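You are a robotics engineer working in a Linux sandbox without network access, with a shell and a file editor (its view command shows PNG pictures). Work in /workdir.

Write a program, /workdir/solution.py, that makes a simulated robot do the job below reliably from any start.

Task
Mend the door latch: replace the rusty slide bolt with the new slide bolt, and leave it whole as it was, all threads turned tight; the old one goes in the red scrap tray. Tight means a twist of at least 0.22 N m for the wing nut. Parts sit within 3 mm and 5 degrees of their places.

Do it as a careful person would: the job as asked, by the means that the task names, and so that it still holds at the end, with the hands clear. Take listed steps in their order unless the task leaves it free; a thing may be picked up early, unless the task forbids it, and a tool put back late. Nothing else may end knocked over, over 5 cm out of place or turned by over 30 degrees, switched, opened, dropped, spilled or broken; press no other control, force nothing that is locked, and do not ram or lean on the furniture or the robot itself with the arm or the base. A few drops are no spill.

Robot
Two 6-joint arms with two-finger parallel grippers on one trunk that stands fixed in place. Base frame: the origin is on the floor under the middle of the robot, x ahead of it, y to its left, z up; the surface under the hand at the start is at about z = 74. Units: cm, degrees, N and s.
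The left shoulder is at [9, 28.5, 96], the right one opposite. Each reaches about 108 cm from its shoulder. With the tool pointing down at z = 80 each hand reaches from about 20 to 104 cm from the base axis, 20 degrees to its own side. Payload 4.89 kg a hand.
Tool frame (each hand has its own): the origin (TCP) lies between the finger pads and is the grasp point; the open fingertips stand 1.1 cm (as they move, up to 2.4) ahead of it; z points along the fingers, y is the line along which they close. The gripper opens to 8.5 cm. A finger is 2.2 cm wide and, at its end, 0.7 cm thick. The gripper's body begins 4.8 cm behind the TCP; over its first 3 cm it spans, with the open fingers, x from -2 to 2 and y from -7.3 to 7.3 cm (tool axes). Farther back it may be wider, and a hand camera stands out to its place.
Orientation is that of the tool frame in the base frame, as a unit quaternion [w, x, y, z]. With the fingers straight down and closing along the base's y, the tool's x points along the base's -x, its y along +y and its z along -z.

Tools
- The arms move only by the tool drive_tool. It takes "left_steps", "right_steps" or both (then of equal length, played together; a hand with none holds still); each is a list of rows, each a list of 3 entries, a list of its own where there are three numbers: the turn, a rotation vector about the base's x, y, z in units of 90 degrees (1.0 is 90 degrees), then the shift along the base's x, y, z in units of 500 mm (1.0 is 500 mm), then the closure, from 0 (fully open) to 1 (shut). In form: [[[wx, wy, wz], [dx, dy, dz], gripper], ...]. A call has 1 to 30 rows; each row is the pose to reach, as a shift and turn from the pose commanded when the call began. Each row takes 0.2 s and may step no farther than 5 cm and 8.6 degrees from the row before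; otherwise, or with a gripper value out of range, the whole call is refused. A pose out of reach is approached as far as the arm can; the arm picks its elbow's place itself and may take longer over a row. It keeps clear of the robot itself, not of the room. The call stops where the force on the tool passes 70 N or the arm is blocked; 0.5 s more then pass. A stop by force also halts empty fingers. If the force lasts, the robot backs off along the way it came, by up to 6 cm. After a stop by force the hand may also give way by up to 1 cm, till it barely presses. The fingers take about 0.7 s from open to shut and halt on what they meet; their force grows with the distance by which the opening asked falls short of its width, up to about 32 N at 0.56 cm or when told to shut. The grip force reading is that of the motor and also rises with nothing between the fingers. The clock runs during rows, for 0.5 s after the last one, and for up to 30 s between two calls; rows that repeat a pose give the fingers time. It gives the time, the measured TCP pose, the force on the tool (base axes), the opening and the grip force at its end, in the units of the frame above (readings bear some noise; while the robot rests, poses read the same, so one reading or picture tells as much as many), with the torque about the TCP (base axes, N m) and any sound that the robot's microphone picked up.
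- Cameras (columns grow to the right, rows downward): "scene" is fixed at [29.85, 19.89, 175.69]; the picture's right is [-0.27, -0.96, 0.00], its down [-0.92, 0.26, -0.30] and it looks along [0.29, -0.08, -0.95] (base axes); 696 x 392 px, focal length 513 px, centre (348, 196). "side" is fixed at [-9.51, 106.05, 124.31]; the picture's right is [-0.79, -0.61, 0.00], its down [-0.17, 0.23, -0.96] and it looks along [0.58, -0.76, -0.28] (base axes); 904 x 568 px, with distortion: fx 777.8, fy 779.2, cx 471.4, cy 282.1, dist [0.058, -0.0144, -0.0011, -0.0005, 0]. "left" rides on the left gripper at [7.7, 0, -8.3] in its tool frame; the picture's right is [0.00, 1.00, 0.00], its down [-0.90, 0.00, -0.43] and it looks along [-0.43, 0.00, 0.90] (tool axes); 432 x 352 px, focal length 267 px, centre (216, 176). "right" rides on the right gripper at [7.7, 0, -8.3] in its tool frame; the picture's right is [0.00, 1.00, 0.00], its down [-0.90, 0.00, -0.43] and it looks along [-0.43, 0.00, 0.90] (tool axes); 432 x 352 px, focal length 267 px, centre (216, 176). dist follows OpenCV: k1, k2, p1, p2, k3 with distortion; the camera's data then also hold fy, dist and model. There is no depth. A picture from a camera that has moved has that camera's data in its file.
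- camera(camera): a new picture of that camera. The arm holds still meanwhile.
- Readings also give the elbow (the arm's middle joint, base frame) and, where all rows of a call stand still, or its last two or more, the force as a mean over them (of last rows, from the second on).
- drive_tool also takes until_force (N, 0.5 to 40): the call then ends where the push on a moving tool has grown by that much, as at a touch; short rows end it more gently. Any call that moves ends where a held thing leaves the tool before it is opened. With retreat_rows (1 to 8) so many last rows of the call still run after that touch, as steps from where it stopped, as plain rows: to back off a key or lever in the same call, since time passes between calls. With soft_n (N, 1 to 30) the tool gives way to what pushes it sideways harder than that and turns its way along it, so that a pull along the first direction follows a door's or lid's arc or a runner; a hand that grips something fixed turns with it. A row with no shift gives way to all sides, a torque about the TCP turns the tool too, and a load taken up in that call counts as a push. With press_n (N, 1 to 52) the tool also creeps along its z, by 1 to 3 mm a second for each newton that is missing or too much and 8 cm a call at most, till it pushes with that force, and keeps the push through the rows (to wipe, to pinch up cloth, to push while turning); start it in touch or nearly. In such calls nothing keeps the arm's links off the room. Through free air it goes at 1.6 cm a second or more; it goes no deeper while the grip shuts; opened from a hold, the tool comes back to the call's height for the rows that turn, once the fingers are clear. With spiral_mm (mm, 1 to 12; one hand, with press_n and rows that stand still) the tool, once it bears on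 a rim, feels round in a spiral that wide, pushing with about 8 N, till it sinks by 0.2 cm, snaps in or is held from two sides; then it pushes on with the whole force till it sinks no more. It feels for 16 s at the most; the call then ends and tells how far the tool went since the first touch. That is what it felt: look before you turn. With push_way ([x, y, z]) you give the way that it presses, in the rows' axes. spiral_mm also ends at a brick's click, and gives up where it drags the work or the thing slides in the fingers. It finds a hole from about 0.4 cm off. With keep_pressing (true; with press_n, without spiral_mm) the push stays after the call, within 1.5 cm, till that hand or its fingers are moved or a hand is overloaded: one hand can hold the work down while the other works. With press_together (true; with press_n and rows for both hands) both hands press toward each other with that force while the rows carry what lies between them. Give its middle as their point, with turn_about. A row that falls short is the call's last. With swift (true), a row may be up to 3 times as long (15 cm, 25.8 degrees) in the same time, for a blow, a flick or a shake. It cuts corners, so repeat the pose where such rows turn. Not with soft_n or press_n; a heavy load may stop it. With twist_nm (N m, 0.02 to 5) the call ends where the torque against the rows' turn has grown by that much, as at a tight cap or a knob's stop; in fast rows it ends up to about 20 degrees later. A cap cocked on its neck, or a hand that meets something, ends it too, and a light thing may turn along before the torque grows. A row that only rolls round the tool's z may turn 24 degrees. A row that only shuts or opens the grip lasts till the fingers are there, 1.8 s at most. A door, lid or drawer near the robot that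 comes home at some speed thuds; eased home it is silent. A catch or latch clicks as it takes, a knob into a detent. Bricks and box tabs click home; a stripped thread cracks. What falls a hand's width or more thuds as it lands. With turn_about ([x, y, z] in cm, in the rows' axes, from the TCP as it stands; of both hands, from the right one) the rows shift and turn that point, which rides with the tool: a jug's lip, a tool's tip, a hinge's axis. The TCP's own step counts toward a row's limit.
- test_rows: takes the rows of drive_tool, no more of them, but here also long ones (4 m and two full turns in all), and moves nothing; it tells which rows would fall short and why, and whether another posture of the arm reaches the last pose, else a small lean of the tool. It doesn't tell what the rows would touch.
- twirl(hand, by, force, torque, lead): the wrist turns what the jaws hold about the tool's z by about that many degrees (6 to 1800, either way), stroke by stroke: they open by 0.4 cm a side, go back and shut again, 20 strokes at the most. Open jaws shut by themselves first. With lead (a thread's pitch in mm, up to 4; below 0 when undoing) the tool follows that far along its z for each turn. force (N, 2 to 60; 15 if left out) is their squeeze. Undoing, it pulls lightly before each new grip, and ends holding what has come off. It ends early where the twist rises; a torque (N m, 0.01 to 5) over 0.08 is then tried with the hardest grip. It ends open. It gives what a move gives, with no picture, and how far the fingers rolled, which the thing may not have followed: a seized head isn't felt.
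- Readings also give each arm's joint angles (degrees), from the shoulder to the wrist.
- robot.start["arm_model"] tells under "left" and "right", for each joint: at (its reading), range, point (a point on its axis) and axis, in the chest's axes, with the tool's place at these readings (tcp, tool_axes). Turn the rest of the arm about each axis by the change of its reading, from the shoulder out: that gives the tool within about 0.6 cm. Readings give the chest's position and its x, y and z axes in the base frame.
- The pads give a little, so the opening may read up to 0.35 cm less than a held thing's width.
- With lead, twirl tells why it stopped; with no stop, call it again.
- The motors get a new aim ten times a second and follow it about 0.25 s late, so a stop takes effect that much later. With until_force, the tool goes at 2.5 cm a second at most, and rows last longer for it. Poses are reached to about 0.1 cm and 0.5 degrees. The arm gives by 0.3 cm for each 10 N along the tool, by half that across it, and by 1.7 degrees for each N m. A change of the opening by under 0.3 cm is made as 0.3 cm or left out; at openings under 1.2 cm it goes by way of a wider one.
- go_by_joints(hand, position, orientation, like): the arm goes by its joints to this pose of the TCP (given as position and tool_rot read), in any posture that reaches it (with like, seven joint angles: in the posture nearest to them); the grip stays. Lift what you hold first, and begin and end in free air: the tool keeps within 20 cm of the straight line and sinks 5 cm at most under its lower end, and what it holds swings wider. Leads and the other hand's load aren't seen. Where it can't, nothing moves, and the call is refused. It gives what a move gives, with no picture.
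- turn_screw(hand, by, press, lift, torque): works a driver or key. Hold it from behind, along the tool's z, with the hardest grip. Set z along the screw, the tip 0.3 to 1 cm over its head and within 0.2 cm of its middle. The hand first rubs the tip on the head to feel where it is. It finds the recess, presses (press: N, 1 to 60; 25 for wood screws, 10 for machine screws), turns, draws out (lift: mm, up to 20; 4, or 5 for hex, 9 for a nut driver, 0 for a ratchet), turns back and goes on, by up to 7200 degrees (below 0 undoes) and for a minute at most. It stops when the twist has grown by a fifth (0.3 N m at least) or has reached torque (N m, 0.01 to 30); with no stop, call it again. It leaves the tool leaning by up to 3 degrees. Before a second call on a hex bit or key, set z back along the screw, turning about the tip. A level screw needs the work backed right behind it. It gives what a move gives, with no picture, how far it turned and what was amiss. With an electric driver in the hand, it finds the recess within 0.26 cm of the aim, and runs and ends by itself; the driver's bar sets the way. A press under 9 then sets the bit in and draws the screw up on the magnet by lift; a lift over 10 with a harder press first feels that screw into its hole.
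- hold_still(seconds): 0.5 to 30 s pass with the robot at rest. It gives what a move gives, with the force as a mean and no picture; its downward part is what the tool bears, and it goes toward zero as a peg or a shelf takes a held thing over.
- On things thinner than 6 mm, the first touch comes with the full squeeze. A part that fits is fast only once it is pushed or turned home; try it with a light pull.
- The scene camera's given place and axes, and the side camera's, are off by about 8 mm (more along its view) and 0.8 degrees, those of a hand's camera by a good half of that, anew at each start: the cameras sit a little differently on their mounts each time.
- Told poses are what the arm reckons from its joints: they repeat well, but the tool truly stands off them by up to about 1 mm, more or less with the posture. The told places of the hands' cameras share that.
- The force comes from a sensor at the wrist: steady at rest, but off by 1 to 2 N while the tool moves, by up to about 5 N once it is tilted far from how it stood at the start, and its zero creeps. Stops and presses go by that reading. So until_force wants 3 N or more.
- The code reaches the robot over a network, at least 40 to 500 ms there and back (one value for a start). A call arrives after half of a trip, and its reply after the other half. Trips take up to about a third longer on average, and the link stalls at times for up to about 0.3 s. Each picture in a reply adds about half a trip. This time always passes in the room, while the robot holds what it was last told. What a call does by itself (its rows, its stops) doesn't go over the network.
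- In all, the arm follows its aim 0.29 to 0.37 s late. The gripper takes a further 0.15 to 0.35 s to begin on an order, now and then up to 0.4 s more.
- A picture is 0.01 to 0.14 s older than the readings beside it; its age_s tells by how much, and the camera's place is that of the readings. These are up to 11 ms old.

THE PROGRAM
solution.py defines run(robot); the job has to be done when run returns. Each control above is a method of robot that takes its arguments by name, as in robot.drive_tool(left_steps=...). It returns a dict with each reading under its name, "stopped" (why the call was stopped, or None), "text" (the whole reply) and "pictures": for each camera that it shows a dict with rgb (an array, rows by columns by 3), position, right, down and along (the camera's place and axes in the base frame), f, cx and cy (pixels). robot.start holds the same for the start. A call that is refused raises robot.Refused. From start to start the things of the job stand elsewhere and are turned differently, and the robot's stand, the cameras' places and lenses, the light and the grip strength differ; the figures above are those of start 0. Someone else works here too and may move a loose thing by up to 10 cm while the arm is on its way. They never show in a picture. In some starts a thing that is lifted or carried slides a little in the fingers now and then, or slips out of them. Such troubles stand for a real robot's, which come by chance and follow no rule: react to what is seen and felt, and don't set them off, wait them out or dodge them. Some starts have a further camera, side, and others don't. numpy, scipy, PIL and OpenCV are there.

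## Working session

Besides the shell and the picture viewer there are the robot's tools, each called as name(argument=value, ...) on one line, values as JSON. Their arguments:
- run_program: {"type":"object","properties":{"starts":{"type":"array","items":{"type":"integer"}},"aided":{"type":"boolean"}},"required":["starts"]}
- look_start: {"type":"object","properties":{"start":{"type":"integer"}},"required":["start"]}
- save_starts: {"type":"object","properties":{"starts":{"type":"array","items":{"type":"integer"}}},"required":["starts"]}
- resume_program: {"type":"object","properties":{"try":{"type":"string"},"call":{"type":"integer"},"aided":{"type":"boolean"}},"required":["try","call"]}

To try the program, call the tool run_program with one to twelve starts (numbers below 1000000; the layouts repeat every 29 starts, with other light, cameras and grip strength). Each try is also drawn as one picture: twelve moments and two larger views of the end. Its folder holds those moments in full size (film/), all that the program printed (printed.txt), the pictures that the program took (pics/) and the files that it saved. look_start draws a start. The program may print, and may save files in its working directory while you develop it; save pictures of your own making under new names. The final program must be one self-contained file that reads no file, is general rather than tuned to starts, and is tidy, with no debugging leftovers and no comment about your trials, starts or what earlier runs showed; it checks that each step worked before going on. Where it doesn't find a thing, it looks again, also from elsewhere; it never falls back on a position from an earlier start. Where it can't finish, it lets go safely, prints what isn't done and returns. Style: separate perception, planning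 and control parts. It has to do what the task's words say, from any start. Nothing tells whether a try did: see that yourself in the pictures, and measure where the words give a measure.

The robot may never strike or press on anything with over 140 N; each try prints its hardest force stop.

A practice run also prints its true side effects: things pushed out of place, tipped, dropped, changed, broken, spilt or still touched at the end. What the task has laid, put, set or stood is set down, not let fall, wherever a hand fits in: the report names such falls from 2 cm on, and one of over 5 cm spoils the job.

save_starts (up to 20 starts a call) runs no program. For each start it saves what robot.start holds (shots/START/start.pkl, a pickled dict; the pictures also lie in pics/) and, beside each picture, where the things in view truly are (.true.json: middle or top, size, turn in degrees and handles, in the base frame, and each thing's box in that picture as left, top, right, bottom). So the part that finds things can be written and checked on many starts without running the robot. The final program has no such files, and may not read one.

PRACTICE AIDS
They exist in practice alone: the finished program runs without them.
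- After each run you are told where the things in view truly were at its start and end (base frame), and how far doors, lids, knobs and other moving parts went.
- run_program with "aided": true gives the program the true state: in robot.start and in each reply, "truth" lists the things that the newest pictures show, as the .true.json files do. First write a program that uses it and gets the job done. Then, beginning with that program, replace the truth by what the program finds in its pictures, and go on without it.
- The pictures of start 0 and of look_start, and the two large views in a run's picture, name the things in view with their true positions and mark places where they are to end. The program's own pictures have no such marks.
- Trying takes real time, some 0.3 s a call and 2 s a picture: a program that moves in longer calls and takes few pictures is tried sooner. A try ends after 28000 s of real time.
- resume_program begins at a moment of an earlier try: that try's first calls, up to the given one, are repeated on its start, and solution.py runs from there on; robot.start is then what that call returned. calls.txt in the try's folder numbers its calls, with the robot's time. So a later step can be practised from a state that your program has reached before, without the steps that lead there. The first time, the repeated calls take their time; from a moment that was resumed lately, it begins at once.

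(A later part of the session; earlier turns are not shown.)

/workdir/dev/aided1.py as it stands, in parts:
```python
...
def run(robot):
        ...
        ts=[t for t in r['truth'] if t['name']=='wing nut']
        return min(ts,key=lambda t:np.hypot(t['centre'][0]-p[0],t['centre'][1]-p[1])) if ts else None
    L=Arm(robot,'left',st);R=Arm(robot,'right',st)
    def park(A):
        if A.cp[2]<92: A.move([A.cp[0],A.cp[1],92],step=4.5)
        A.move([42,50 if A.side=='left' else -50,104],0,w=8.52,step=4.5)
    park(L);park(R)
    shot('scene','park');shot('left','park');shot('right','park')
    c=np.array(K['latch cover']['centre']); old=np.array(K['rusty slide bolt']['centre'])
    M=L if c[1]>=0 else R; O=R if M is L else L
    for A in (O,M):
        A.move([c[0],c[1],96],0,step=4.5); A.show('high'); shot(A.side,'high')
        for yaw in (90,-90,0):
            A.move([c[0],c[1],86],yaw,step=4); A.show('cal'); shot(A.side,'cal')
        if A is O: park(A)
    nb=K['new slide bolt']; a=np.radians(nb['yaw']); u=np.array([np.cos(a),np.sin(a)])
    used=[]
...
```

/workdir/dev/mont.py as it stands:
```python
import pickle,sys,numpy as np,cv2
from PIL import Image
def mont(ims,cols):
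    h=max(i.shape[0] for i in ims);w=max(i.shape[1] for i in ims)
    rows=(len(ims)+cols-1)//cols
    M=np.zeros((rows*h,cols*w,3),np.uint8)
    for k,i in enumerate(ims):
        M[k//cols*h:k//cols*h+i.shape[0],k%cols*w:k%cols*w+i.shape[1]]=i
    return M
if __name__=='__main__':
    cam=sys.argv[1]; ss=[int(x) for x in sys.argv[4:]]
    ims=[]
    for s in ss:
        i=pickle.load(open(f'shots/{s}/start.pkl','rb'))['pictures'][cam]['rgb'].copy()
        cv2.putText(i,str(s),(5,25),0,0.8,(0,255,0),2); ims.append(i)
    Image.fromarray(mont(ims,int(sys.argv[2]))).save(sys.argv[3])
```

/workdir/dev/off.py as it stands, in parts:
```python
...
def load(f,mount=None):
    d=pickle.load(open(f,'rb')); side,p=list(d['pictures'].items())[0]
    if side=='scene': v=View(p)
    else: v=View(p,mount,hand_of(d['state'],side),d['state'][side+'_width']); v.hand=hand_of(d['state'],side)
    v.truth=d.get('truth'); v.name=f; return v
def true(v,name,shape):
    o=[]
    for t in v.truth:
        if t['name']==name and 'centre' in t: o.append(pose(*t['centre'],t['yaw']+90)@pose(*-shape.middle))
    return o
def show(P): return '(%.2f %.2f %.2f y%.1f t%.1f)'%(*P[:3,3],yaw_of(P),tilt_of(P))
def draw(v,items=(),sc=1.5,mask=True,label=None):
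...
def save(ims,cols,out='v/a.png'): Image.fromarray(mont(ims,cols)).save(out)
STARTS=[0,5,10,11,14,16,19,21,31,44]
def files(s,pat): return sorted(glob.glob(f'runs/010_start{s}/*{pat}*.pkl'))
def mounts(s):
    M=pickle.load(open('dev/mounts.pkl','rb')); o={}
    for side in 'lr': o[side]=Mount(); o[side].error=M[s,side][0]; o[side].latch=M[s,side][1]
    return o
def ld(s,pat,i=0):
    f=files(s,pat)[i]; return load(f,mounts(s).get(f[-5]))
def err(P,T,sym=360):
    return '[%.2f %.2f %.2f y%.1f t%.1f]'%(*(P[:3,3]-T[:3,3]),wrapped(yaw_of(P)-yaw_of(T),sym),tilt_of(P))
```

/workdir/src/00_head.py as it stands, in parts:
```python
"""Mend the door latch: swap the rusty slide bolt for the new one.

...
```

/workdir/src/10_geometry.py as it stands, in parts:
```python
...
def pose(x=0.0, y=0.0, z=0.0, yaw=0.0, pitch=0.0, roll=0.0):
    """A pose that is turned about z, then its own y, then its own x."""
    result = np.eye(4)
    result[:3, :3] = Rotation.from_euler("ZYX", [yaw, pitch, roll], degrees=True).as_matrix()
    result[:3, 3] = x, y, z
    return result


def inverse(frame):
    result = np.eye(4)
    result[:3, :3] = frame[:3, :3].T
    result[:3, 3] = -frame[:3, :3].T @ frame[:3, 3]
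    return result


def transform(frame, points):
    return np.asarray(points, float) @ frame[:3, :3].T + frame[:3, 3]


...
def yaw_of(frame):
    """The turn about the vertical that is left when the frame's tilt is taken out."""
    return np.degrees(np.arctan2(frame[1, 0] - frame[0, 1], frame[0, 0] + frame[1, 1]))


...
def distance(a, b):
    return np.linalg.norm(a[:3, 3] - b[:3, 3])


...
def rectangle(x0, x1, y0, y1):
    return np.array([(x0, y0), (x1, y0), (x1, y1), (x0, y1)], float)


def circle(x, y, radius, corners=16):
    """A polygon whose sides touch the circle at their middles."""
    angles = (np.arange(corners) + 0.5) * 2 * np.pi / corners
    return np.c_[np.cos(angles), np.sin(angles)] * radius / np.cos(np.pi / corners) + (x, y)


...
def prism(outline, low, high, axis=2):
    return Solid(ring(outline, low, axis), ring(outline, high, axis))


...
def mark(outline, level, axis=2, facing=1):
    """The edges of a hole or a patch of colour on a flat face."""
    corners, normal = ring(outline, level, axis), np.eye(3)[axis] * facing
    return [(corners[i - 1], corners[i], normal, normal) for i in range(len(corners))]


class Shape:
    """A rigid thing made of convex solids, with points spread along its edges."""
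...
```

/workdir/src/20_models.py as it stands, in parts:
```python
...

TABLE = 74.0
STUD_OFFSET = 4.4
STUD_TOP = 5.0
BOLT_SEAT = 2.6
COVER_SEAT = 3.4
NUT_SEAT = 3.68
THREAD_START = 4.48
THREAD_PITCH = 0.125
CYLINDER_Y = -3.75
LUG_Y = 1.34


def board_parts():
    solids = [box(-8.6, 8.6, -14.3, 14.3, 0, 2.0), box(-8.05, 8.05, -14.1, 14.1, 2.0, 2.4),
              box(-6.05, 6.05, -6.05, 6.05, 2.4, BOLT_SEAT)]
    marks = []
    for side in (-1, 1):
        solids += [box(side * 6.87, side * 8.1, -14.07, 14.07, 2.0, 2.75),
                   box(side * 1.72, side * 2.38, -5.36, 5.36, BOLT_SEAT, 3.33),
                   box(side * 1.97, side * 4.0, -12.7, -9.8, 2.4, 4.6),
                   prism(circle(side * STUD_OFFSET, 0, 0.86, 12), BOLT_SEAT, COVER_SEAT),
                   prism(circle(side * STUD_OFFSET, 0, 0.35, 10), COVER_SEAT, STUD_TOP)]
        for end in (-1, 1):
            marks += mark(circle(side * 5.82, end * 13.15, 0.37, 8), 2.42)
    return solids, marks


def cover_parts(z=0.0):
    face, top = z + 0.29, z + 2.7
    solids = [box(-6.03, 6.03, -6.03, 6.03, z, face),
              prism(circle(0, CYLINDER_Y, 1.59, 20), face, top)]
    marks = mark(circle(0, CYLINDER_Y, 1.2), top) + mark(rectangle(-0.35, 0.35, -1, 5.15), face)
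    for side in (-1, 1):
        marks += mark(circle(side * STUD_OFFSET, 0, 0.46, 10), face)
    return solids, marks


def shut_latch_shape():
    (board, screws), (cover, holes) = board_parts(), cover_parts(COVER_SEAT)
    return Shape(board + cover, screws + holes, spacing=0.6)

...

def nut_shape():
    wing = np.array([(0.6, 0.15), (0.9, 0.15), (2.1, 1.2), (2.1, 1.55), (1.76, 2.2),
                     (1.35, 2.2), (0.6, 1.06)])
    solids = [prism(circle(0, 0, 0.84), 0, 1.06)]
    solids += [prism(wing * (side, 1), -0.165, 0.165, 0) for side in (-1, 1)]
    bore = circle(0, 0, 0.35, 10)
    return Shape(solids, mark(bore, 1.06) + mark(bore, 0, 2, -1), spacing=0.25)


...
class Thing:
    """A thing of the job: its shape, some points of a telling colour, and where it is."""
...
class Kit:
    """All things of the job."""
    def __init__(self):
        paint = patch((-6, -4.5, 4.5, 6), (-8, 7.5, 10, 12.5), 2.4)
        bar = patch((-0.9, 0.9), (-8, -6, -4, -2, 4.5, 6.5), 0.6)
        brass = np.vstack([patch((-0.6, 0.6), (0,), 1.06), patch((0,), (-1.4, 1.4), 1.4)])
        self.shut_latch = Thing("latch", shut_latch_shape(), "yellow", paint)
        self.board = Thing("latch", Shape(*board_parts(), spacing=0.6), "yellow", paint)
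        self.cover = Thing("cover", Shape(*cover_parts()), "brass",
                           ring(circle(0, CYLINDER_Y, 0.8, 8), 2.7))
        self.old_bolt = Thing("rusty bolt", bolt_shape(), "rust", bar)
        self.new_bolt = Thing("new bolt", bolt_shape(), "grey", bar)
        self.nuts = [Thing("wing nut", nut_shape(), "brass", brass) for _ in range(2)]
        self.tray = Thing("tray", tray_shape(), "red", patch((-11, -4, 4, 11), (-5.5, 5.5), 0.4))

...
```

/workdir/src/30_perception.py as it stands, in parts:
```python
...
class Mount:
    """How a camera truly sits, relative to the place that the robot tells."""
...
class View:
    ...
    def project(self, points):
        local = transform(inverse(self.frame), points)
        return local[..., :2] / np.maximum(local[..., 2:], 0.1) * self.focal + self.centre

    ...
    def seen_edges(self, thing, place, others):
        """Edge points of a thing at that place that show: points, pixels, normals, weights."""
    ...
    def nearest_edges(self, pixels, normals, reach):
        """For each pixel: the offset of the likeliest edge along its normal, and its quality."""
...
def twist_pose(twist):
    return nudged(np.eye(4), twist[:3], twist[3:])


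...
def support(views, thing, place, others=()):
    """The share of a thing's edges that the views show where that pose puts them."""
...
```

View /workdir/v/a.png

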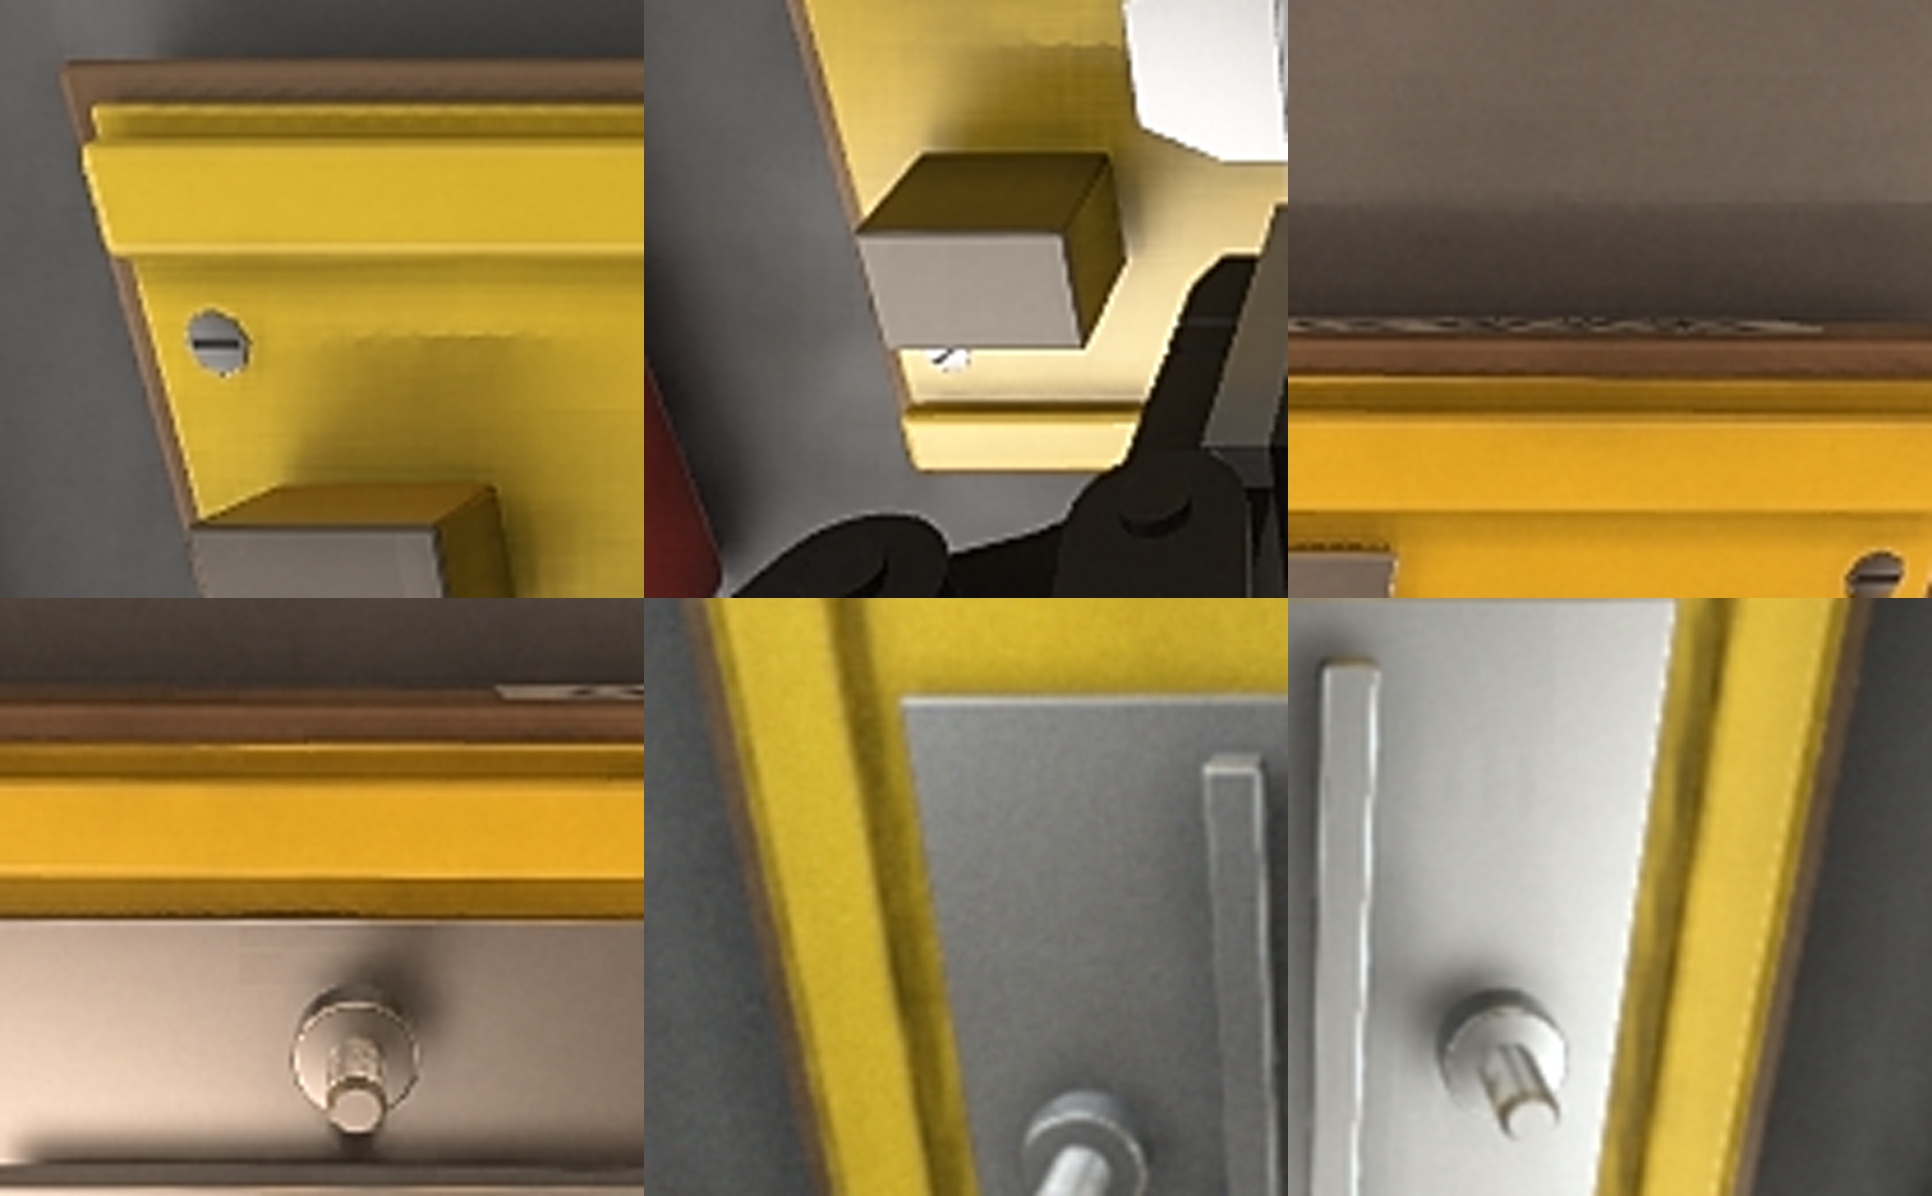

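```bash
cd /workdir; cat > dev/mfit3.py <<'E'
exec(open('dev/off.py').read())
D=dict(wx=9.0,wy=14.5,wz=2.0,sx=8.5,sy=14.05,sz=2.4,r0=6.87,r1=8.1,rz=2.75,px=6.2,pz=2.6,a0=1.72,a1=2.38,ay=5.36,az=3.33,k0=1.97,k1=4.0,ky0=-12.7,ky1=-9.8,kz=4.6,cr=.86,cz=3.4,tr=.35,tz=5.0,scx=5.82,scy=13.15,scr=.37,
 vx=6.03,vy=6.03,vt=.29,vz=2.7,vcy=-3.75,vr=1.59,vb=1.2,lx=.35,l0=-1.,l1=5.15,hr=.46,
 bx=1.6,bn=.98,b0=-9.75,b1=-8.6,b2=9.75,bt=.6,t0=9.27,tz2=3.2,ly=1.34,lw=1.48,lt=.2,by=.77)
def shapes(d):
    globals().update({'_'+k:v for k,v in d.items()})
    so=[box(-_wx,_wx,-_wy,_wy,0,_wz),box(-_sx,_sx,-_sy,_sy,_wz,_sz),box(-_px,_px,-_px,_px,_sz,_pz)]; ma=[]
    for s in(-1,1):
        so+=[box(s*_r0,s*_r1,-_sy,_sy,_sz,_rz),box(s*_a0,s*_a1,-_ay,_ay,_pz,_az),box(s*_k0,s*_k1,_ky0,_ky1,_sz,_kz),prism(circle(s*4.4,0,_cr,12),_pz,_cz),prism(circle(s*4.4,0,_tr,10),_cz,_tz)]
        for e in(-1,1): ma+=mark(circle(s*_scx,e*_scy,_scr,8),_sz+.02)
    z=_cz; co=[box(-_vx,_vx,-_vy,_vy,z,z+_vt),prism(circle(0,_vcy,_vr,20),z+_vt,z+_vz)]
    cm=mark(circle(0,_vcy,_vb),z+_vz)+mark(rectangle(-_lx,_lx,_l0,_l1),z+_vt)
    for s in(-1,1): cm+=mark(circle(s*4.4,0,_hr,10),z+_vt)
    hb=[(_bn,_b0+_by),(_bx,_b1+_by),(_bx,_b2+_by)]; bar=hb+[(-x,y) for x,y in hb[::-1]]
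    hl=[(_lw,.6),(_lw,3.08),(_lw-.12,3.54),(_lw-.46,3.88),(_lw-.92,4.0)]; lug=np.array(hl+[(-y,z) for y,z in hl[::-1]])+(_ly+_by,_pz)
    bo=[prism(bar,_pz,_pz+_bt),box(-_bx,_bx,_t0+_by,_b2+_by,_pz+_bt,_pz+_tz2),prism(lug,-_lt,_lt,0)]
    h=circle(_ly+_by,2.72+_pz,.56,8)
    return dict(b=Shape(so,ma,.6003),c=Shape(co,cm,.4003),o=Shape(bo,mark(h,_lt,0,1)+mark(h,-_lt,0,-1),.4003))
D0=dict(D)
FIX={'by'}
G=[]
for s in STARTS:
    M=mounts(s)
    for side in 'lr':
        vs=[]
        for pat,parts in (('_high_','bcon'),('_cal_','bcon'),('nonuts','bco'),('nocover','bo'),('empty','b')):
            for f in files(s,pat):
                if f[-5]!=side: continue
                v=load(f,M[side]); 
                if parts=='bo' and not any(abs(t['centre'][2]-78.6)<.11 and t['name']=='rusty slide bolt' for t in v.truth if 'centre' in t): continue
                if parts in('bo','b') and any(t['name']=='latch cover' and t['centre'][2]>75.5 for t in v.truth if 'centre' in t): continue
                vs.append((v,parts))
        G.append([s,side,M[side],M[side].latch,vs])
nut=Kit().nuts
keys=[k for k in D if k not in FIX]
for reach in (3,2,2,1.5,1.5):
    S=shapes(D); S2=[shapes({**D,k:D[k]+1e-5}) for k in keys]
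    n=len(keys); N=n+9*len(G); rows=[];offs=[];ws=[]
    for gi,(s,side,M,L,vs) in enumerate(G):
        for v,parts in vs:
            ths={}
            for p in parts.replace('n',''): ths[p]=Thing(p,S[p],'',None); ths[p].pose=L
            oth=list(ths.values())
            if 'n' in parts:
                for t,sg in zip(nut,(-1,1)): t.pose=L@pose(sg*4.4,0,3.68)
                oth+=nut
            for p,th in ths.items():
                pts,px,nr,w=v.seen_edges(th,L,[o for o in oth if o is not th])
                if not len(pts): continue
                from scipy.spatial import cKDTree
                idx=cKDTree(np.c_[S[p].points]).query(transform(inverse(L),pts))[1]
                off,q=v.nearest_edges(px,nr,reach)
                loc=transform(inverse(v.frame),pts); dep=loc[:,2:]
                sl=np.c_[nr,-(nr*loc[:,:2]/dep).sum(1)]*v.focal/dep
                own=sl@(inverse(L)@v.frame)[:3,:3].T; lp=S[p].points[idx]
                J=np.zeros((len(pts),N),np.float32)
                for j in range(n):
                    if len(S2[j][p].points)==len(S[p].points): J[:,j]=((S2[j][p].points[idx]-lp)/1e-5*own).sum(1)
                o=n+9*gi; J[:,o:o+2]=own[:,:2]; J[:,o+2]=np.cross(lp,own)[:,2]; J[:,o+3:o+6]=-sl; J[:,o+6:o+9]=-np.cross(loc,sl)
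                rows.append(J);offs.append(off);ws.append(w*q)
    J=np.vstack(rows);r=np.hstack(offs);w=np.hstack(ws)
    pr=np.r_[np.full(n,1/.1**2),np.tile([1/.1**2,1/.1**2,1/.003**2,4,4,2,7e3,7e3,7e3],len(G))]
    x0=np.zeros(N); x0[:n]=[D[k]-D0[k] for k in keys]
    for gi,g in enumerate(G):
        o=n+9*gi; c=np.round(g[3][:2,3]*2)/2; x0[o:o+2]=g[3][:2,3]-c; x0[o+2]=np.radians(yaw_of(g[3])); x0[o+3:o+6]=g[2].error[:3,3]; x0[o+6:o+9]=Rotation.from_matrix(g[2].error[:3,:3]).as_rotvec()
    d=np.zeros(N)
    for it in range(4):
        t=(.25*w/(1+((r-J@d)/.6)**2)).astype(np.float32); d=np.linalg.solve(J.T@(J*t[:,None])+np.diag(pr),J.T@(t*r)-pr*x0)
    for j,k in enumerate(keys): D[k]+=d[j]
    for gi,g in enumerate(G):
        o=n+9*gi; g[3]=g[3]@pose(d[o],d[o+1],0,np.degrees(d[o+2])); g[2].error=twist_pose(x0[o+3:o+9]+d[o+3:o+9])
    print(reach,len(r),np.median(np.abs((r-J@d)[w>.3])))
print({k:round(v,3) for k,v in D.items()})
for g in G: print(g[0],g[1],show(g[3]),g[2].error[:3,3],np.degrees(Rotation.from_matrix(g[2].error[:3,:3]).as_rotvec()))
pickle.dump({(g[0],g[1]):(g[2].error,g[3]) for g in G},open('dev/mounts_full.pkl','wb'))
E
time python dev/mfit3.py
```

```text
3 128045 0.33110177265118734
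2 127323 0.3016625931935333
2 126454 0.2964635246290045
1.5 126275 0.2826621820101206
1.5 126090 0.2819289847856471
{'wx': np.float64(8.974), 'wy': np.float64(14.282), 'wz': np.float64(1.848), 'sx': np.float64(8.486), 'sy': np.float64(13.985), 'sz': np.float64(2.301), 'r0': np.float64(6.837), 'r1': np.float64(8.058), 'rz': np.float64(2.749), 'px': np.float64(6.199), 'pz': np.float64(2.62), 'a0': np.float64(1.708), 'a1': np.float64(2.384), 'ay': np.float64(5.481), 'az': np.float64(3.368), 'k0': np.float64(1.936), 'k1': np.float64(3.96), 'ky0': np.float64(-12.74), 'ky1': np.float64(-9.841), 'kz': np.float64(4.609), 'cr': np.float64(0.862), 'cz': np.float64(3.582), 'tr': np.float64(0.316), 'tz': np.float64(5.042), 'scx': np.float64(5.801), 'scy': np.float64(13.124), 'scr': np.float64(0.357), 'vx': np.float64(6.013), 'vy': np.float64(6.009), 'vt': np.float64(0.141), 'vz': np.float64(2.559), 'vcy': np.float64(-3.799), 'vr': np.float64(1.575), 'vb': np.float64(1.197), 'lx': np.float64(0.346), 'l0': np.float64(-1.079), 'l1': np.float64(5.053), 'hr': np.float64(0.501), 'bx': np.float64(1.578), 'bn': np.float64(0.999), 'b0': np.float64(-9.757), 'b1': np.float64(-8.601), 'b2': np.float64(9.702), 'bt': np.float64(0.65), 't0': np.float64(9.054), 'tz2': np.float64(3.463), 'ly': np.float64(1.245), 'lw': np.float64(1.485), 'lt': np.float64(0.211), 'by': 0.77}
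0 l (69.49 10.09 74.00 y-0.0 t0.0) [ 0.39  0.03 -0.5 ] [-0.22 -0.22  0.48]
0 r (69.55 9.99 74.00 y0.0 t0.0) [ 0.07 -0.37 -0.53] [-0.3   0.17  0.22]
5 l (74.44 -9.95 74.00 y-0.0 t0.0) [-0.08 -0.36  0.48] [-0.74  0.45 -0.18]
5 r (74.42 -9.92 74.00 y0.0 t0.0) [-0.34 -0.1   0.61] [0.03 0.12 0.36]
10 l (69.44 -4.96 74.00 y-0.0 t0.0) [ 0.31  0.24 -0.42] [ 0.37  0.25 -0.16]
10 r (69.45 -5.00 74.00 y0.0 t0.0) [-0.54 -0.    0.46] [-0.71  0.03  0.24]
11 l (79.53 9.97 74.00 y-0.0 t0.0) [-0.03  0.08 -0.92] [-0.47 -0.13 -0.1 ]
11 r (79.50 9.96 74.00 y0.0 t0.0) [-0.34 -0.14  1.09] [-0.09 -0.05  0.56]
14 l (64.44 -4.94 74.00 y-0.1 t0.0) [-0.38  0.51 -0.02] [ 0.3  -0.13 -0.03]
14 r (64.46 -5.03 74.00 y-0.0 t0.0) [-0.13 -0.24 -0.36] [-0.17  0.5  -0.06]
16 l (79.57 0.02 74.00 y0.0 t0.0) [-0.    0.08 -0.93] [ 0.27 -0.12  0.21]
16 r (79.44 -0.02 74.00 y0.0 t0.0) [ 0.22 -0.05  0.81] [ 0.08 -0.44  0.14]
19 l (74.50 4.99 74.00 y0.0 t0.0) [-0.36 -0.18 -0.34] [-0.47 -0.41 -0.13]
19 r (74.42 5.09 74.00 y-0.0 t0.0) [ 0.08 -0.23 -0.04] [-0.48  0.41 -0.42]
21 l (64.56 9.96 74.00 y0.0 t0.0) [ 0.   -0.55  0.04] [-0.16 -0.03 -0.12]
21 r (64.56 9.94 74.00 y-0.0 t0.0) [-0.3   0.45 -0.65] [-0.27  0.44  0.05]
31 l (69.57 10.05 74.00 y-0.0 t0.0) [ 0.31  0.05 -0.02] [-0.02  0.24 -0.24]
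31 r (69.51 9.96 74.00 y0.0 t0.0) [ 0.04 -0.04 -0.53] [-0.   -0.33  0.13]
44 l (74.47 -9.89 74.00 y0.1 t0.0) [ 0.32  0.15 -0.58] [0.41 0.14 0.39]
44 r (74.49 -10.00 74.00 y0.0 t0.0) [-0.08  0.24  0.05] [0.08 0.19 0.04]
real	0m21.854s
user	0m24.247s
sys	0m2.495s
```

```bash
cd /workdir; python - <<'E'
import re
s=open('src/20_models.py').read()
a=s.index('TABLE = 74.0'); b=s.index('def nut_shape')
s=s[:a]+'''TABLE = 74.0
STUD_OFFSET = 4.4
STUD_TOP = 5.03
BOLT_SEAT = 2.6
COVER_SEAT = 3.42
NUT_SEAT = 3.72
THREAD_START = 4.5
THREAD_PITCH = 0.125
CYLINDER_Y = -3.8
LUG_Y = 1.25


def board_parts():
    solids = [box(-8.98, 8.98, -14.28, 14.28, 0, 1.84), box(-8.49, 8.49, -13.99, 13.99, 1.84, 2.3),
              box(-6.2, 6.2, -6.2, 6.2, 2.3, BOLT_SEAT)]
    marks = []
    for side in (-1, 1):
        solids += [box(side * 6.84, side * 8.06, -13.99, 13.99, 2.3, 2.75),
                   box(side * 1.7, side * 2.39, -5.48, 5.48, BOLT_SEAT, 3.37),
                   box(side * 1.94, side * 3.96, -12.74, -9.84, 2.3, 4.6),
                   prism(circle(side * STUD_OFFSET, 0, 0.86, 12), BOLT_SEAT, COVER_SEAT),
                   prism(circle(side * STUD_OFFSET, 0, 0.33, 10), COVER_SEAT, STUD_TOP)]
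        for end in (-1, 1):
            marks += mark(circle(side * 5.8, end * 13.12, 0.36, 8), 2.32)
    return solids, marks


def cover_parts(z=0.0):
    face, top = z + 0.3, z + 2.72
    solids = [box(-6.01, 6.01, -6.01, 6.01, z, face),
              prism(circle(0, CYLINDER_Y, 1.58, 20), face, top)]
    marks = mark(circle(0, CYLINDER_Y, 1.2), top) + mark(rectangle(-0.35, 0.35, -1.07, 5.05), face)
    for side in (-1, 1):
        marks += mark(circle(side * STUD_OFFSET, 0, 0.49, 10), face)
    return solids, marks


def shut_latch_shape():
    (board, screws), (cover, holes) = board_parts(), cover_parts(COVER_SEAT)
    return Shape(board + cover, screws + holes, spacing=0.6)


def bolt_shape():
    half_bar = [(1.0, -9.73), (1.58, -8.58), (1.58, 9.73)]
    half_lug = [(1.48, 0.64), (1.48, 3.08), (1.36, 3.54), (1.02, 3.88), (0.56, 4.0)]
    bar = half_bar + [(-x, y) for x, y in half_bar[::-1]]
    lug = np.array(half_lug + [(-y, z) for y, z in half_lug[::-1]]) + (LUG_Y, 0)
    solids = [prism(bar, 0, 0.64), box(-1.58, 1.58, 9.08, 9.73, 0.64, 3.45),
              prism(lug, -0.2, 0.2, 0)]
    hole = circle(LUG_Y, 2.72, 0.56, 8)
    return Shape(solids, mark(hole, 0.2, 0, 1) + mark(hole, -0.2, 0, -1))


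'''+s[b:]
s=s.replace("(-8, 7.5, 10, 12.5), 2.4)","(-8, 7.5, 10, 12.5), 2.3)")
open('src/20_models.py','w').write(s)
E
cat > /tmp/t4.py <<'E'
exec(open('dev/off.py').read())
F=pickle.load(open('dev/mounts_full.pkl','rb')); out={}
for s in STARTS:
    for side in 'lr':
        k=Kit(); M=Mount(); vs=[load(f,M) for f in files(s,'_high_')+files(s,'_cal_') if f[-5]==side]
        c=true(vs[0],'latch cover',k.cover.shape)[0]; L=pose(c[0,3]+.5,c[1,3]-.4,74,1.5)
        for n in range(1,5): L=fit(vs[:n],k.shut_latch,L,(),FLAT,(14,10,7,5,3,2),M)
        out[s,side]=(M.error,L); E,L2=F[s,side]; d=inverse(E)@M.error
        print(s,side,err(L,pose(c[0,3],c[1,3],74)),err(L,L2),d[:3,3],np.degrees(Rotation.from_matrix(d[:3,:3]).as_rotvec()),'%.2f'%support(vs,k.shut_latch,L))
pickle.dump(out,open('dev/mounts.pkl','wb'))
E
python /tmp/t4.py; sed -i 's/-3.75/-3.8/; s/1.34/1.25/g; s/,.77,/,.75,/' /tmp/t1.py; python /tmp/t1.py
```

```text
0 l [-0.02 0.10 -0.00 y0.6 t0.0] [-0.00 0.00 0.00 y0.6 t0.0] [-0.07 -0.02 -0.  ] [-0.05  0.25 -0.59] 0.74
0 r [0.06 -0.01 -0.00 y0.1 t0.0] [0.01 -0.00 0.00 y0.1 t0.0] [-0.04 -0.01 -0.  ] [-0.04  0.09 -0.04] 0.71
5 l [-0.07 0.05 0.00 y-0.4 t0.0] [-0.01 -0.00 -0.00 y-0.4 t0.0] [ 0.07  0.02 -0.01] [ 0.03 -0.19  0.29] 0.72
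5 r [-0.07 0.08 0.00 y0.2 t0.0] [0.00 -0.00 -0.00 y0.2 t0.0] [-0.02 -0.02 -0.  ] [-0.04  0.07 -0.15] 0.70
10 l [-0.07 0.04 -0.00 y-0.2 t0.0] [-0.00 -0.00 -0.00 y-0.2 t0.0] [ 0.02 -0.   -0.01] [-0.01 -0.05  0.17] 0.74
10 r [-0.05 0.00 -0.00 y0.0 t0.0] [-0.00 -0.00 -0.00 y0.0 t0.0] [-0.   -0.   -0.01] [-0.    0.01 -0.01] 0.74
11 l [0.03 -0.04 -0.00 y-0.1 t0.0] [-0.00 -0.00 0.00 y-0.1 t0.0] [ 0.01  0.01 -0.  ] [ 0.   -0.01  0.05] 0.76
11 r [-0.01 -0.03 0.00 y0.5 t0.0] [-0.01 0.00 -0.00 y0.4 t0.0] [-0.06 -0.01 -0.02] [-0.02  0.21 -0.4 ] 0.78
14 l [-0.05 0.06 -0.00 y-0.1 t0.0] [0.00 -0.00 0.00 y-0.0 t0.0] [0.02 0.01 0.  ] [ 0.02 -0.04  0.03] 0.72
14 r [-0.04 -0.03 -0.00 y-0.3 t0.0] [0.00 0.00 0.00 y-0.3 t0.0] [ 0.03 -0.    0.  ] [-0.   -0.12  0.3 ] 0.77
16 l [0.08 0.01 -0.00 y0.2 t0.0] [0.01 -0.00 0.00 y0.2 t0.0] [-0.03 -0.   -0.  ] [-0.02  0.1  -0.21] 0.75
16 r [-0.06 -0.01 0.00 y0.4 t0.0] [-0.00 0.00 -0.00 y0.4 t0.0] [-0.05 -0.   -0.01] [-0.    0.17 -0.31] 0.72
19 l [-0.00 -0.00 -0.00 y-0.0 t0.0] [0.00 0.00 0.00 y-0.0 t0.0] [ 0.02 -0.01 -0.01] [-0.03 -0.02  0.01] 0.68
19 r [-0.08 0.09 0.00 y-0.5 t0.0] [0.00 0.00 0.00 y-0.5 t0.0] [ 0.05  0.   -0.  ] [-0.01 -0.17  0.44] 0.74
21 l [0.05 -0.04 0.00 y-0.2 t0.0] [-0.00 -0.00 -0.00 y-0.2 t0.0] [ 0.01  0.   -0.01] [ 0.01 -0.03  0.16] 0.76
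21 r [0.07 -0.05 -0.00 y-0.2 t0.0] [0.00 0.00 0.00 y-0.2 t0.0] [ 0.03 -0.01 -0.01] [-0.02 -0.09  0.14] 0.78
31 l [0.07 0.04 -0.00 y-0.2 t0.0] [0.00 -0.01 0.00 y-0.2 t0.0] [ 0.02 -0.   -0.01] [-0.02 -0.09  0.19] 0.76
31 r [0.01 -0.05 -0.00 y0.3 t0.0] [-0.00 -0.00 -0.00 y0.3 t0.0] [-0.04 -0.01 -0.  ] [-0.04  0.11 -0.25] 0.69
44 l [-0.03 0.11 -0.00 y0.4 t0.0] [0.00 0.00 0.00 y0.4 t0.0] [-0.06 -0.   -0.01] [-0.    0.18 -0.33] 0.72
44 r [-0.01 -0.00 -0.00 y-0.1 t0.0] [0.00 -0.00 0.00 y-0.1 t0.0] [-0.01  0.01 -0.01] [0.   0.02 0.09] 0.78
latch cover
0 l slide 0.03 start [0.02 -0.08 -0.03 y-0.6 t0.3] fit [0.00 0.03 0.01 y0.0 t0.3] both [0.02 0.02 0.01 y0.0 t0.3] B [-0.02 0.00 0.00 y-0.0 t0.0] sup 0.64 0.84
5 r slide -0.03 start [0.06 -0.03 0.03 y0.1 t0.2] fit [-0.02 0.04 0.01 y0.2 t0.1] both [0.02 0.03 0.01 y0.2 t0.1] B [-0.04 0.01 0.00 y0.0 t0.0] sup 0.60 0.78
10 r slide -0.27 start [0.25 -0.01 0.27 y-3.4 t0.1] fit [0.40 0.05 0.03 y-2.8 t0.7] both [0.42 0.02 0.03 y-2.8 t0.7] B [-0.02 0.03 0.00 y-0.0 t0.0] sup 0.27 0.80
11 l slide -0.02 start [-0.08 0.00 0.02 y-0.1 t0.2] fit [0.02 -0.05 -0.02 y-0.1 t0.5] both [0.05 -0.03 -0.02 y-0.1 t0.5] B [-0.03 -0.02 0.00 y0.0 t0.0] sup 0.68 0.83
14 r slide 0.01 start [-0.04 -0.03 -0.01 y0.8 t0.0] fit [-0.01 -0.03 -0.03 y0.2 t0.2] both [-0.03 -0.03 -0.03 y0.1 t0.2] B [0.02 -0.01 0.00 y0.0 t0.0] sup 0.67 0.85
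16 l slide 0.01 start [-0.15 0.12 -0.01 y-0.3 t0.3] fit [-0.03 0.03 0.00 y0.3 t0.2] both [-0.00 0.03 0.00 y0.3 t0.2] B [-0.03 -0.01 0.00 y0.0 t0.0] sup 0.65 0.84
19 l slide -0.13 start [-0.04 -0.04 0.13 y-0.1 t0.4] fit [-0.00 0.01 -0.01 y0.3 t0.4] both [0.02 0.01 -0.01 y0.3 t0.4] B [-0.02 0.01 0.00 y0.0 t0.0] sup 0.57 0.76
21 not held
31 l slide -0.05 start [-0.12 0.08 0.05 y0.4 t0.1] fit [0.08 0.07 0.05 y-0.1 t0.3] both [0.07 0.06 0.05 y-0.1 t0.3] B [0.01 0.01 0.00 y0.0 t0.0] sup 0.67 0.83
44 r slide -0.03 start [0.12 -0.02 0.03 y-0.0 t0.5] fit [0.05 -0.02 0.02 y0.2 t0.3] both [0.06 -0.02 0.02 y0.2 t0.3] B [-0.01 -0.00 0.00 y-0.0 t0.0] sup 0.75 0.86
new slide bolt
0 l slide 0.08 start [0.06 -0.09 -0.08 y-1.0 t0.4] fit [0.06 -0.09 0.23 y-0.5 t0.3] both [0.06 -0.07 0.23 y-0.4 t0.3] B [0.00 -0.02 0.00 y-0.0 t0.0] sup 0.80 0.69
5 l slide -0.03 start [0.04 -0.12 0.03 y0.2 t0.2] fit [-0.01 -0.06 0.07 y0.1 t0.6] both [-0.02 -0.02 0.07 y0.1 t0.6] B [0.01 -0.04 -0.00 y-0.0 t0.0] sup 0.67 0.59
10 l slide 0.04 start [0.12 -0.02 -0.04 y0.2 t0.2] fit [0.07 0.10 0.04 y0.1 t1.2] both [0.08 0.12 0.04 y0.2 t1.2] B [-0.02 -0.02 -0.00 y-0.1 t0.0] sup 0.79 0.52
11 l slide -0.02 start [-0.08 0.02 0.02 y0.4 t0.3] fit [-0.02 0.05 0.07 y0.4 t0.9] both [-0.02 0.09 0.07 y0.4 t0.9] B [0.00 -0.04 -0.00 y-0.0 t0.0] sup 0.78 0.72
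14 not held
16 not held
19 l slide 0.00 start [0.04 -0.07 -0.00 y0.2 t0.1] fit [-0.02 -0.05 0.13 y0.2 t0.7] both [-0.01 -0.02 0.13 y0.2 t0.7] B [-0.01 -0.03 -0.00 y0.0 t0.0] sup 0.60 0.56
21 l slide 0.05 start [-0.05 -0.06 -0.05 y0.0 t0.2] fit [-0.05 -0.08 -0.03 y-0.2 t0.6] both [-0.05 -0.04 -0.03 y-0.2 t0.6] B [0.00 -0.04 -0.00 y-0.0 t0.0] sup 0.72 0.68
31 l slide 0.06 start [-0.03 0.05 -0.06 y0.3 t0.2] fit [0.05 0.03 0.14 y0.1 t0.4] both [0.04 0.02 0.14 y0.1 t0.4] B [0.01 0.01 0.00 y0.0 t0.0] sup 0.84 0.71
44 l slide 0.09 start [0.07 -0.19 -0.09 y-0.6 t0.3] fit [-0.00 -0.06 -0.10 y-0.2 t1.5] both [0.01 -0.03 -0.10 y-0.1 t1.5] B [-0.01 -0.04 -0.00 y-0.0 t0.0] sup 0.66 0.64
wing nut
0 l slide 0.06 start [0.02 -0.12 -0.06 y-0.3 t0.5] fit [0.04 -0.08 0.12 y-0.9 t1.2] both [0.05 -0.12 0.12 y-0.9 t1.2] B [-0.01 0.04 -0.00 y0.0 t0.0] sup 0.59 0.47
0 l slide 0.01 start [-0.03 -0.18 -0.01 y-0.5 t0.2] fit [-0.03 -0.18 0.27 y-0.3 t0.8] both [-0.05 -0.17 0.27 y-0.2 t0.8] B [0.01 -0.00 -0.00 y-0.1 t0.0] sup 0.58 0.49
5 r slide 0.04 start [0.08 0.01 -0.04 y-0.5 t0.1] fit [0.01 0.00 0.03 y0.1 t0.8] both [0.01 -0.03 0.03 y0.1 t0.8] B [0.01 0.03 0.00 y0.0 t0.0] sup 0.61 0.60
5 r slide 0.03 start [0.02 -0.09 -0.03 y-0.0 t0.3] fit [-0.04 -0.07 0.08 y0.1 t0.4] both [-0.05 -0.07 0.08 y0.3 t0.4] B [0.01 0.01 -0.00 y-0.2 t0.0] sup 0.61 0.65
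10 r slide 0.01 start [0.09 0.02 -0.01 y-0.5 t0.3] fit [0.04 0.01 0.00 y-0.6 t0.3] both [0.02 -0.00 0.00 y-0.5 t0.3] B [0.02 0.01 0.00 y-0.1 t0.0] sup 0.62 0.51
10 r slide 0.01 start [0.09 -0.14 -0.01 y2.2 t0.2] fit [0.06 -0.13 0.21 y-0.1 t0.3] both [0.04 -0.14 0.21 y-0.1 t0.3] B [0.02 0.02 0.00 y-0.0 t0.0] sup 0.62 0.77
11 l slide -0.00 start [-0.05 0.00 0.00 y0.1 t0.2] fit [-0.00 -0.00 0.01 y0.2 t0.0] both [0.00 -0.00 0.01 y0.1 t0.0] B [-0.00 0.01 -0.00 y0.1 t0.0] sup 0.69 0.61
11 l slide -0.02 start [-0.07 0.15 0.02 y-0.1 t0.2] fit [0.01 0.13 -0.03 y0.1 t0.3] both [-0.01 0.09 -0.03 y0.2 t0.3] B [0.02 0.04 0.00 y-0.1 t0.0] sup 0.67 0.69
14 r slide 0.01 start [0.05 0.02 -0.01 y-0.7 t0.1] fit [0.01 0.02 -0.02 y-1.1 t0.3] both [0.01 0.03 -0.02 y-1.2 t0.3] B [0.00 0.00 -0.00 y0.0 t0.0] sup 0.65 0.82
14 r slide 0.02 start [0.09 0.04 -0.02 y3.7 t0.4] fit [0.04 0.03 0.01 y0.4 t0.9] both [0.01 0.00 0.01 y0.5 t0.9] B [0.03 0.03 -0.00 y-0.2 t0.0] sup 0.66 0.78
16 l slide -0.08 start [0.03 0.04 0.08 y-0.2 t0.3] fit [-0.01 0.04 0.15 y-0.7 t0.1] both [-0.00 -0.01 0.15 y-0.7 t0.1] B [-0.01 0.05 0.00 y-0.0 t0.0] sup 0.68 0.75
16 l slide 0.02 start [-0.02 -0.07 -0.02 y-0.2 t0.2] fit [-0.03 -0.07 0.20 y0.1 t0.6] both [-0.05 -0.08 0.20 y0.2 t0.6] B [0.02 0.01 -0.00 y-0.1 t0.0] sup 0.64 0.74
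19 l slide -0.10 start [-0.00 0.08 0.10 y-0.7 t0.3] fit [-0.06 0.08 0.01 y-0.3 t0.2] both [-0.04 0.06 0.01 y-0.3 t0.2] B [-0.02 0.02 0.00 y0.0 t0.0] sup 0.59 0.74
19 l slide -0.01 start [0.09 0.05 0.01 y1.0 t1.0] fit [0.04 0.04 0.09 y0.3 t1.1] both [0.03 0.05 0.09 y0.4 t1.1] B [0.01 -0.00 -0.00 y-0.1 t0.0] sup 0.55 0.71
21 not held
21 l slide -1.30 start [0.35 0.18 1.30 y1.2 t0.3] fit [0.36 0.19 0.58 y2.1 t0.1] both [0.35 0.17 0.58 y2.2 t0.1] B [0.01 0.03 -0.00 y-0.1 t0.0] sup 0.15 0.78
31 l slide -0.00 start [-0.09 0.00 0.00 y0.1 t0.1] fit [-0.02 -0.01 0.09 y0.2 t0.9] both [-0.03 0.01 0.09 y0.2 t0.9] B [0.00 -0.02 -0.00 y0.0 t0.0] sup 0.72 0.67
31 l slide -0.02 start [-0.03 -0.00 0.02 y0.2 t0.4] fit [0.06 0.00 0.18 y0.1 t0.3] both [0.03 -0.04 0.18 y0.2 t0.3] B [0.03 0.05 -0.00 y-0.1 t0.0] sup 0.69 0.65
44 r slide -0.13 start [0.04 0.04 0.13 y0.2 t0.3] fit [0.02 0.02 -0.01 y-0.4 t0.3] both [0.03 0.01 -0.01 y-0.6 t0.3] B [-0.00 0.03 -0.00 y0.2 t0.0] sup 0.68 0.64
44 r slide -0.03 start [0.08 0.06 0.03 y-0.1 t0.2] fit [0.04 0.04 0.08 y-0.3 t0.8] both [0.03 -0.02 0.08 y-0.3 t0.8] B [0.01 0.07 0.00 y0.0 t0.0] sup 0.69 0.77
```

```bash
cd /workdir; cat > /tmp/t5.py <<'E'
exec(open('dev/off.py').read())
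ims=[]
for s,pat,i in ((31,'nutover',1),(31,'nutgrip',1),(16,'nutover',1),(10,'nutover',1),(44,'nutgrip',0),(14,'nutgrip',0),(0,'nutfind',0),(19,'nutfind',0),(44,'nutfind',1),(14,'nutfind',1)):
    k=Kit(); v=ld(s,pat,i); th=k.nuts[0]
    T=min(true(v,'wing nut',th.shape),key=lambda t:distance(t,v.hand))
    c=v.project(transform(T,th.shape.middle)).astype(int)
    P=fit([v],th,T,[],FLAT if pat!='nutover' else (.2,.2,.01,1,1,5),(3,2,2)); print(s,pat,err(P,T),support([v],th,P))
    sc=5
    for items in ([],[(th,P)]):
        im=draw(v,items,sc=sc,mask=False); ims.append(im[max(0,(c[1]-55)*sc):(c[1]+55)*sc,(c[0]-24)*sc:(c[0]+24)*sc])
save(ims,8)
E
python /tmp/t5.py
```

```text
31 nutover [0.14 0.15 0.00 y-0.2 t0.1] 0.6888193114750831
31 nutgrip [-0.10 -0.04 -0.00 y0.9 t0.0] 0.24390313185690746
16 nutover [0.05 0.12 0.00 y0.3 t0.0] 0.649479315885173
10 nutover [-0.01 0.04 0.00 y-0.3 t0.1] 0.6685976765929637
44 nutgrip [0.05 0.05 0.00 y0.2 t0.0] 0.6911436767467941
14 nutgrip [0.01 0.00 0.00 y-0.1 t0.0] 0.7385645989408315
0 nutfind [-0.05 0.16 -0.00 y0.0 t0.0] 0.7042755884314444
19 nutfind [-0.01 0.05 -0.00 y0.1 t0.0] 0.6416002489165886
44 nutfind [-0.06 -0.00 0.00 y-0.5 t0.0] 0.7504718410476632
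14 nutfind [-0.01 -0.01 -0.00 y-0.3 t0.0] 0.7106970958985347
```

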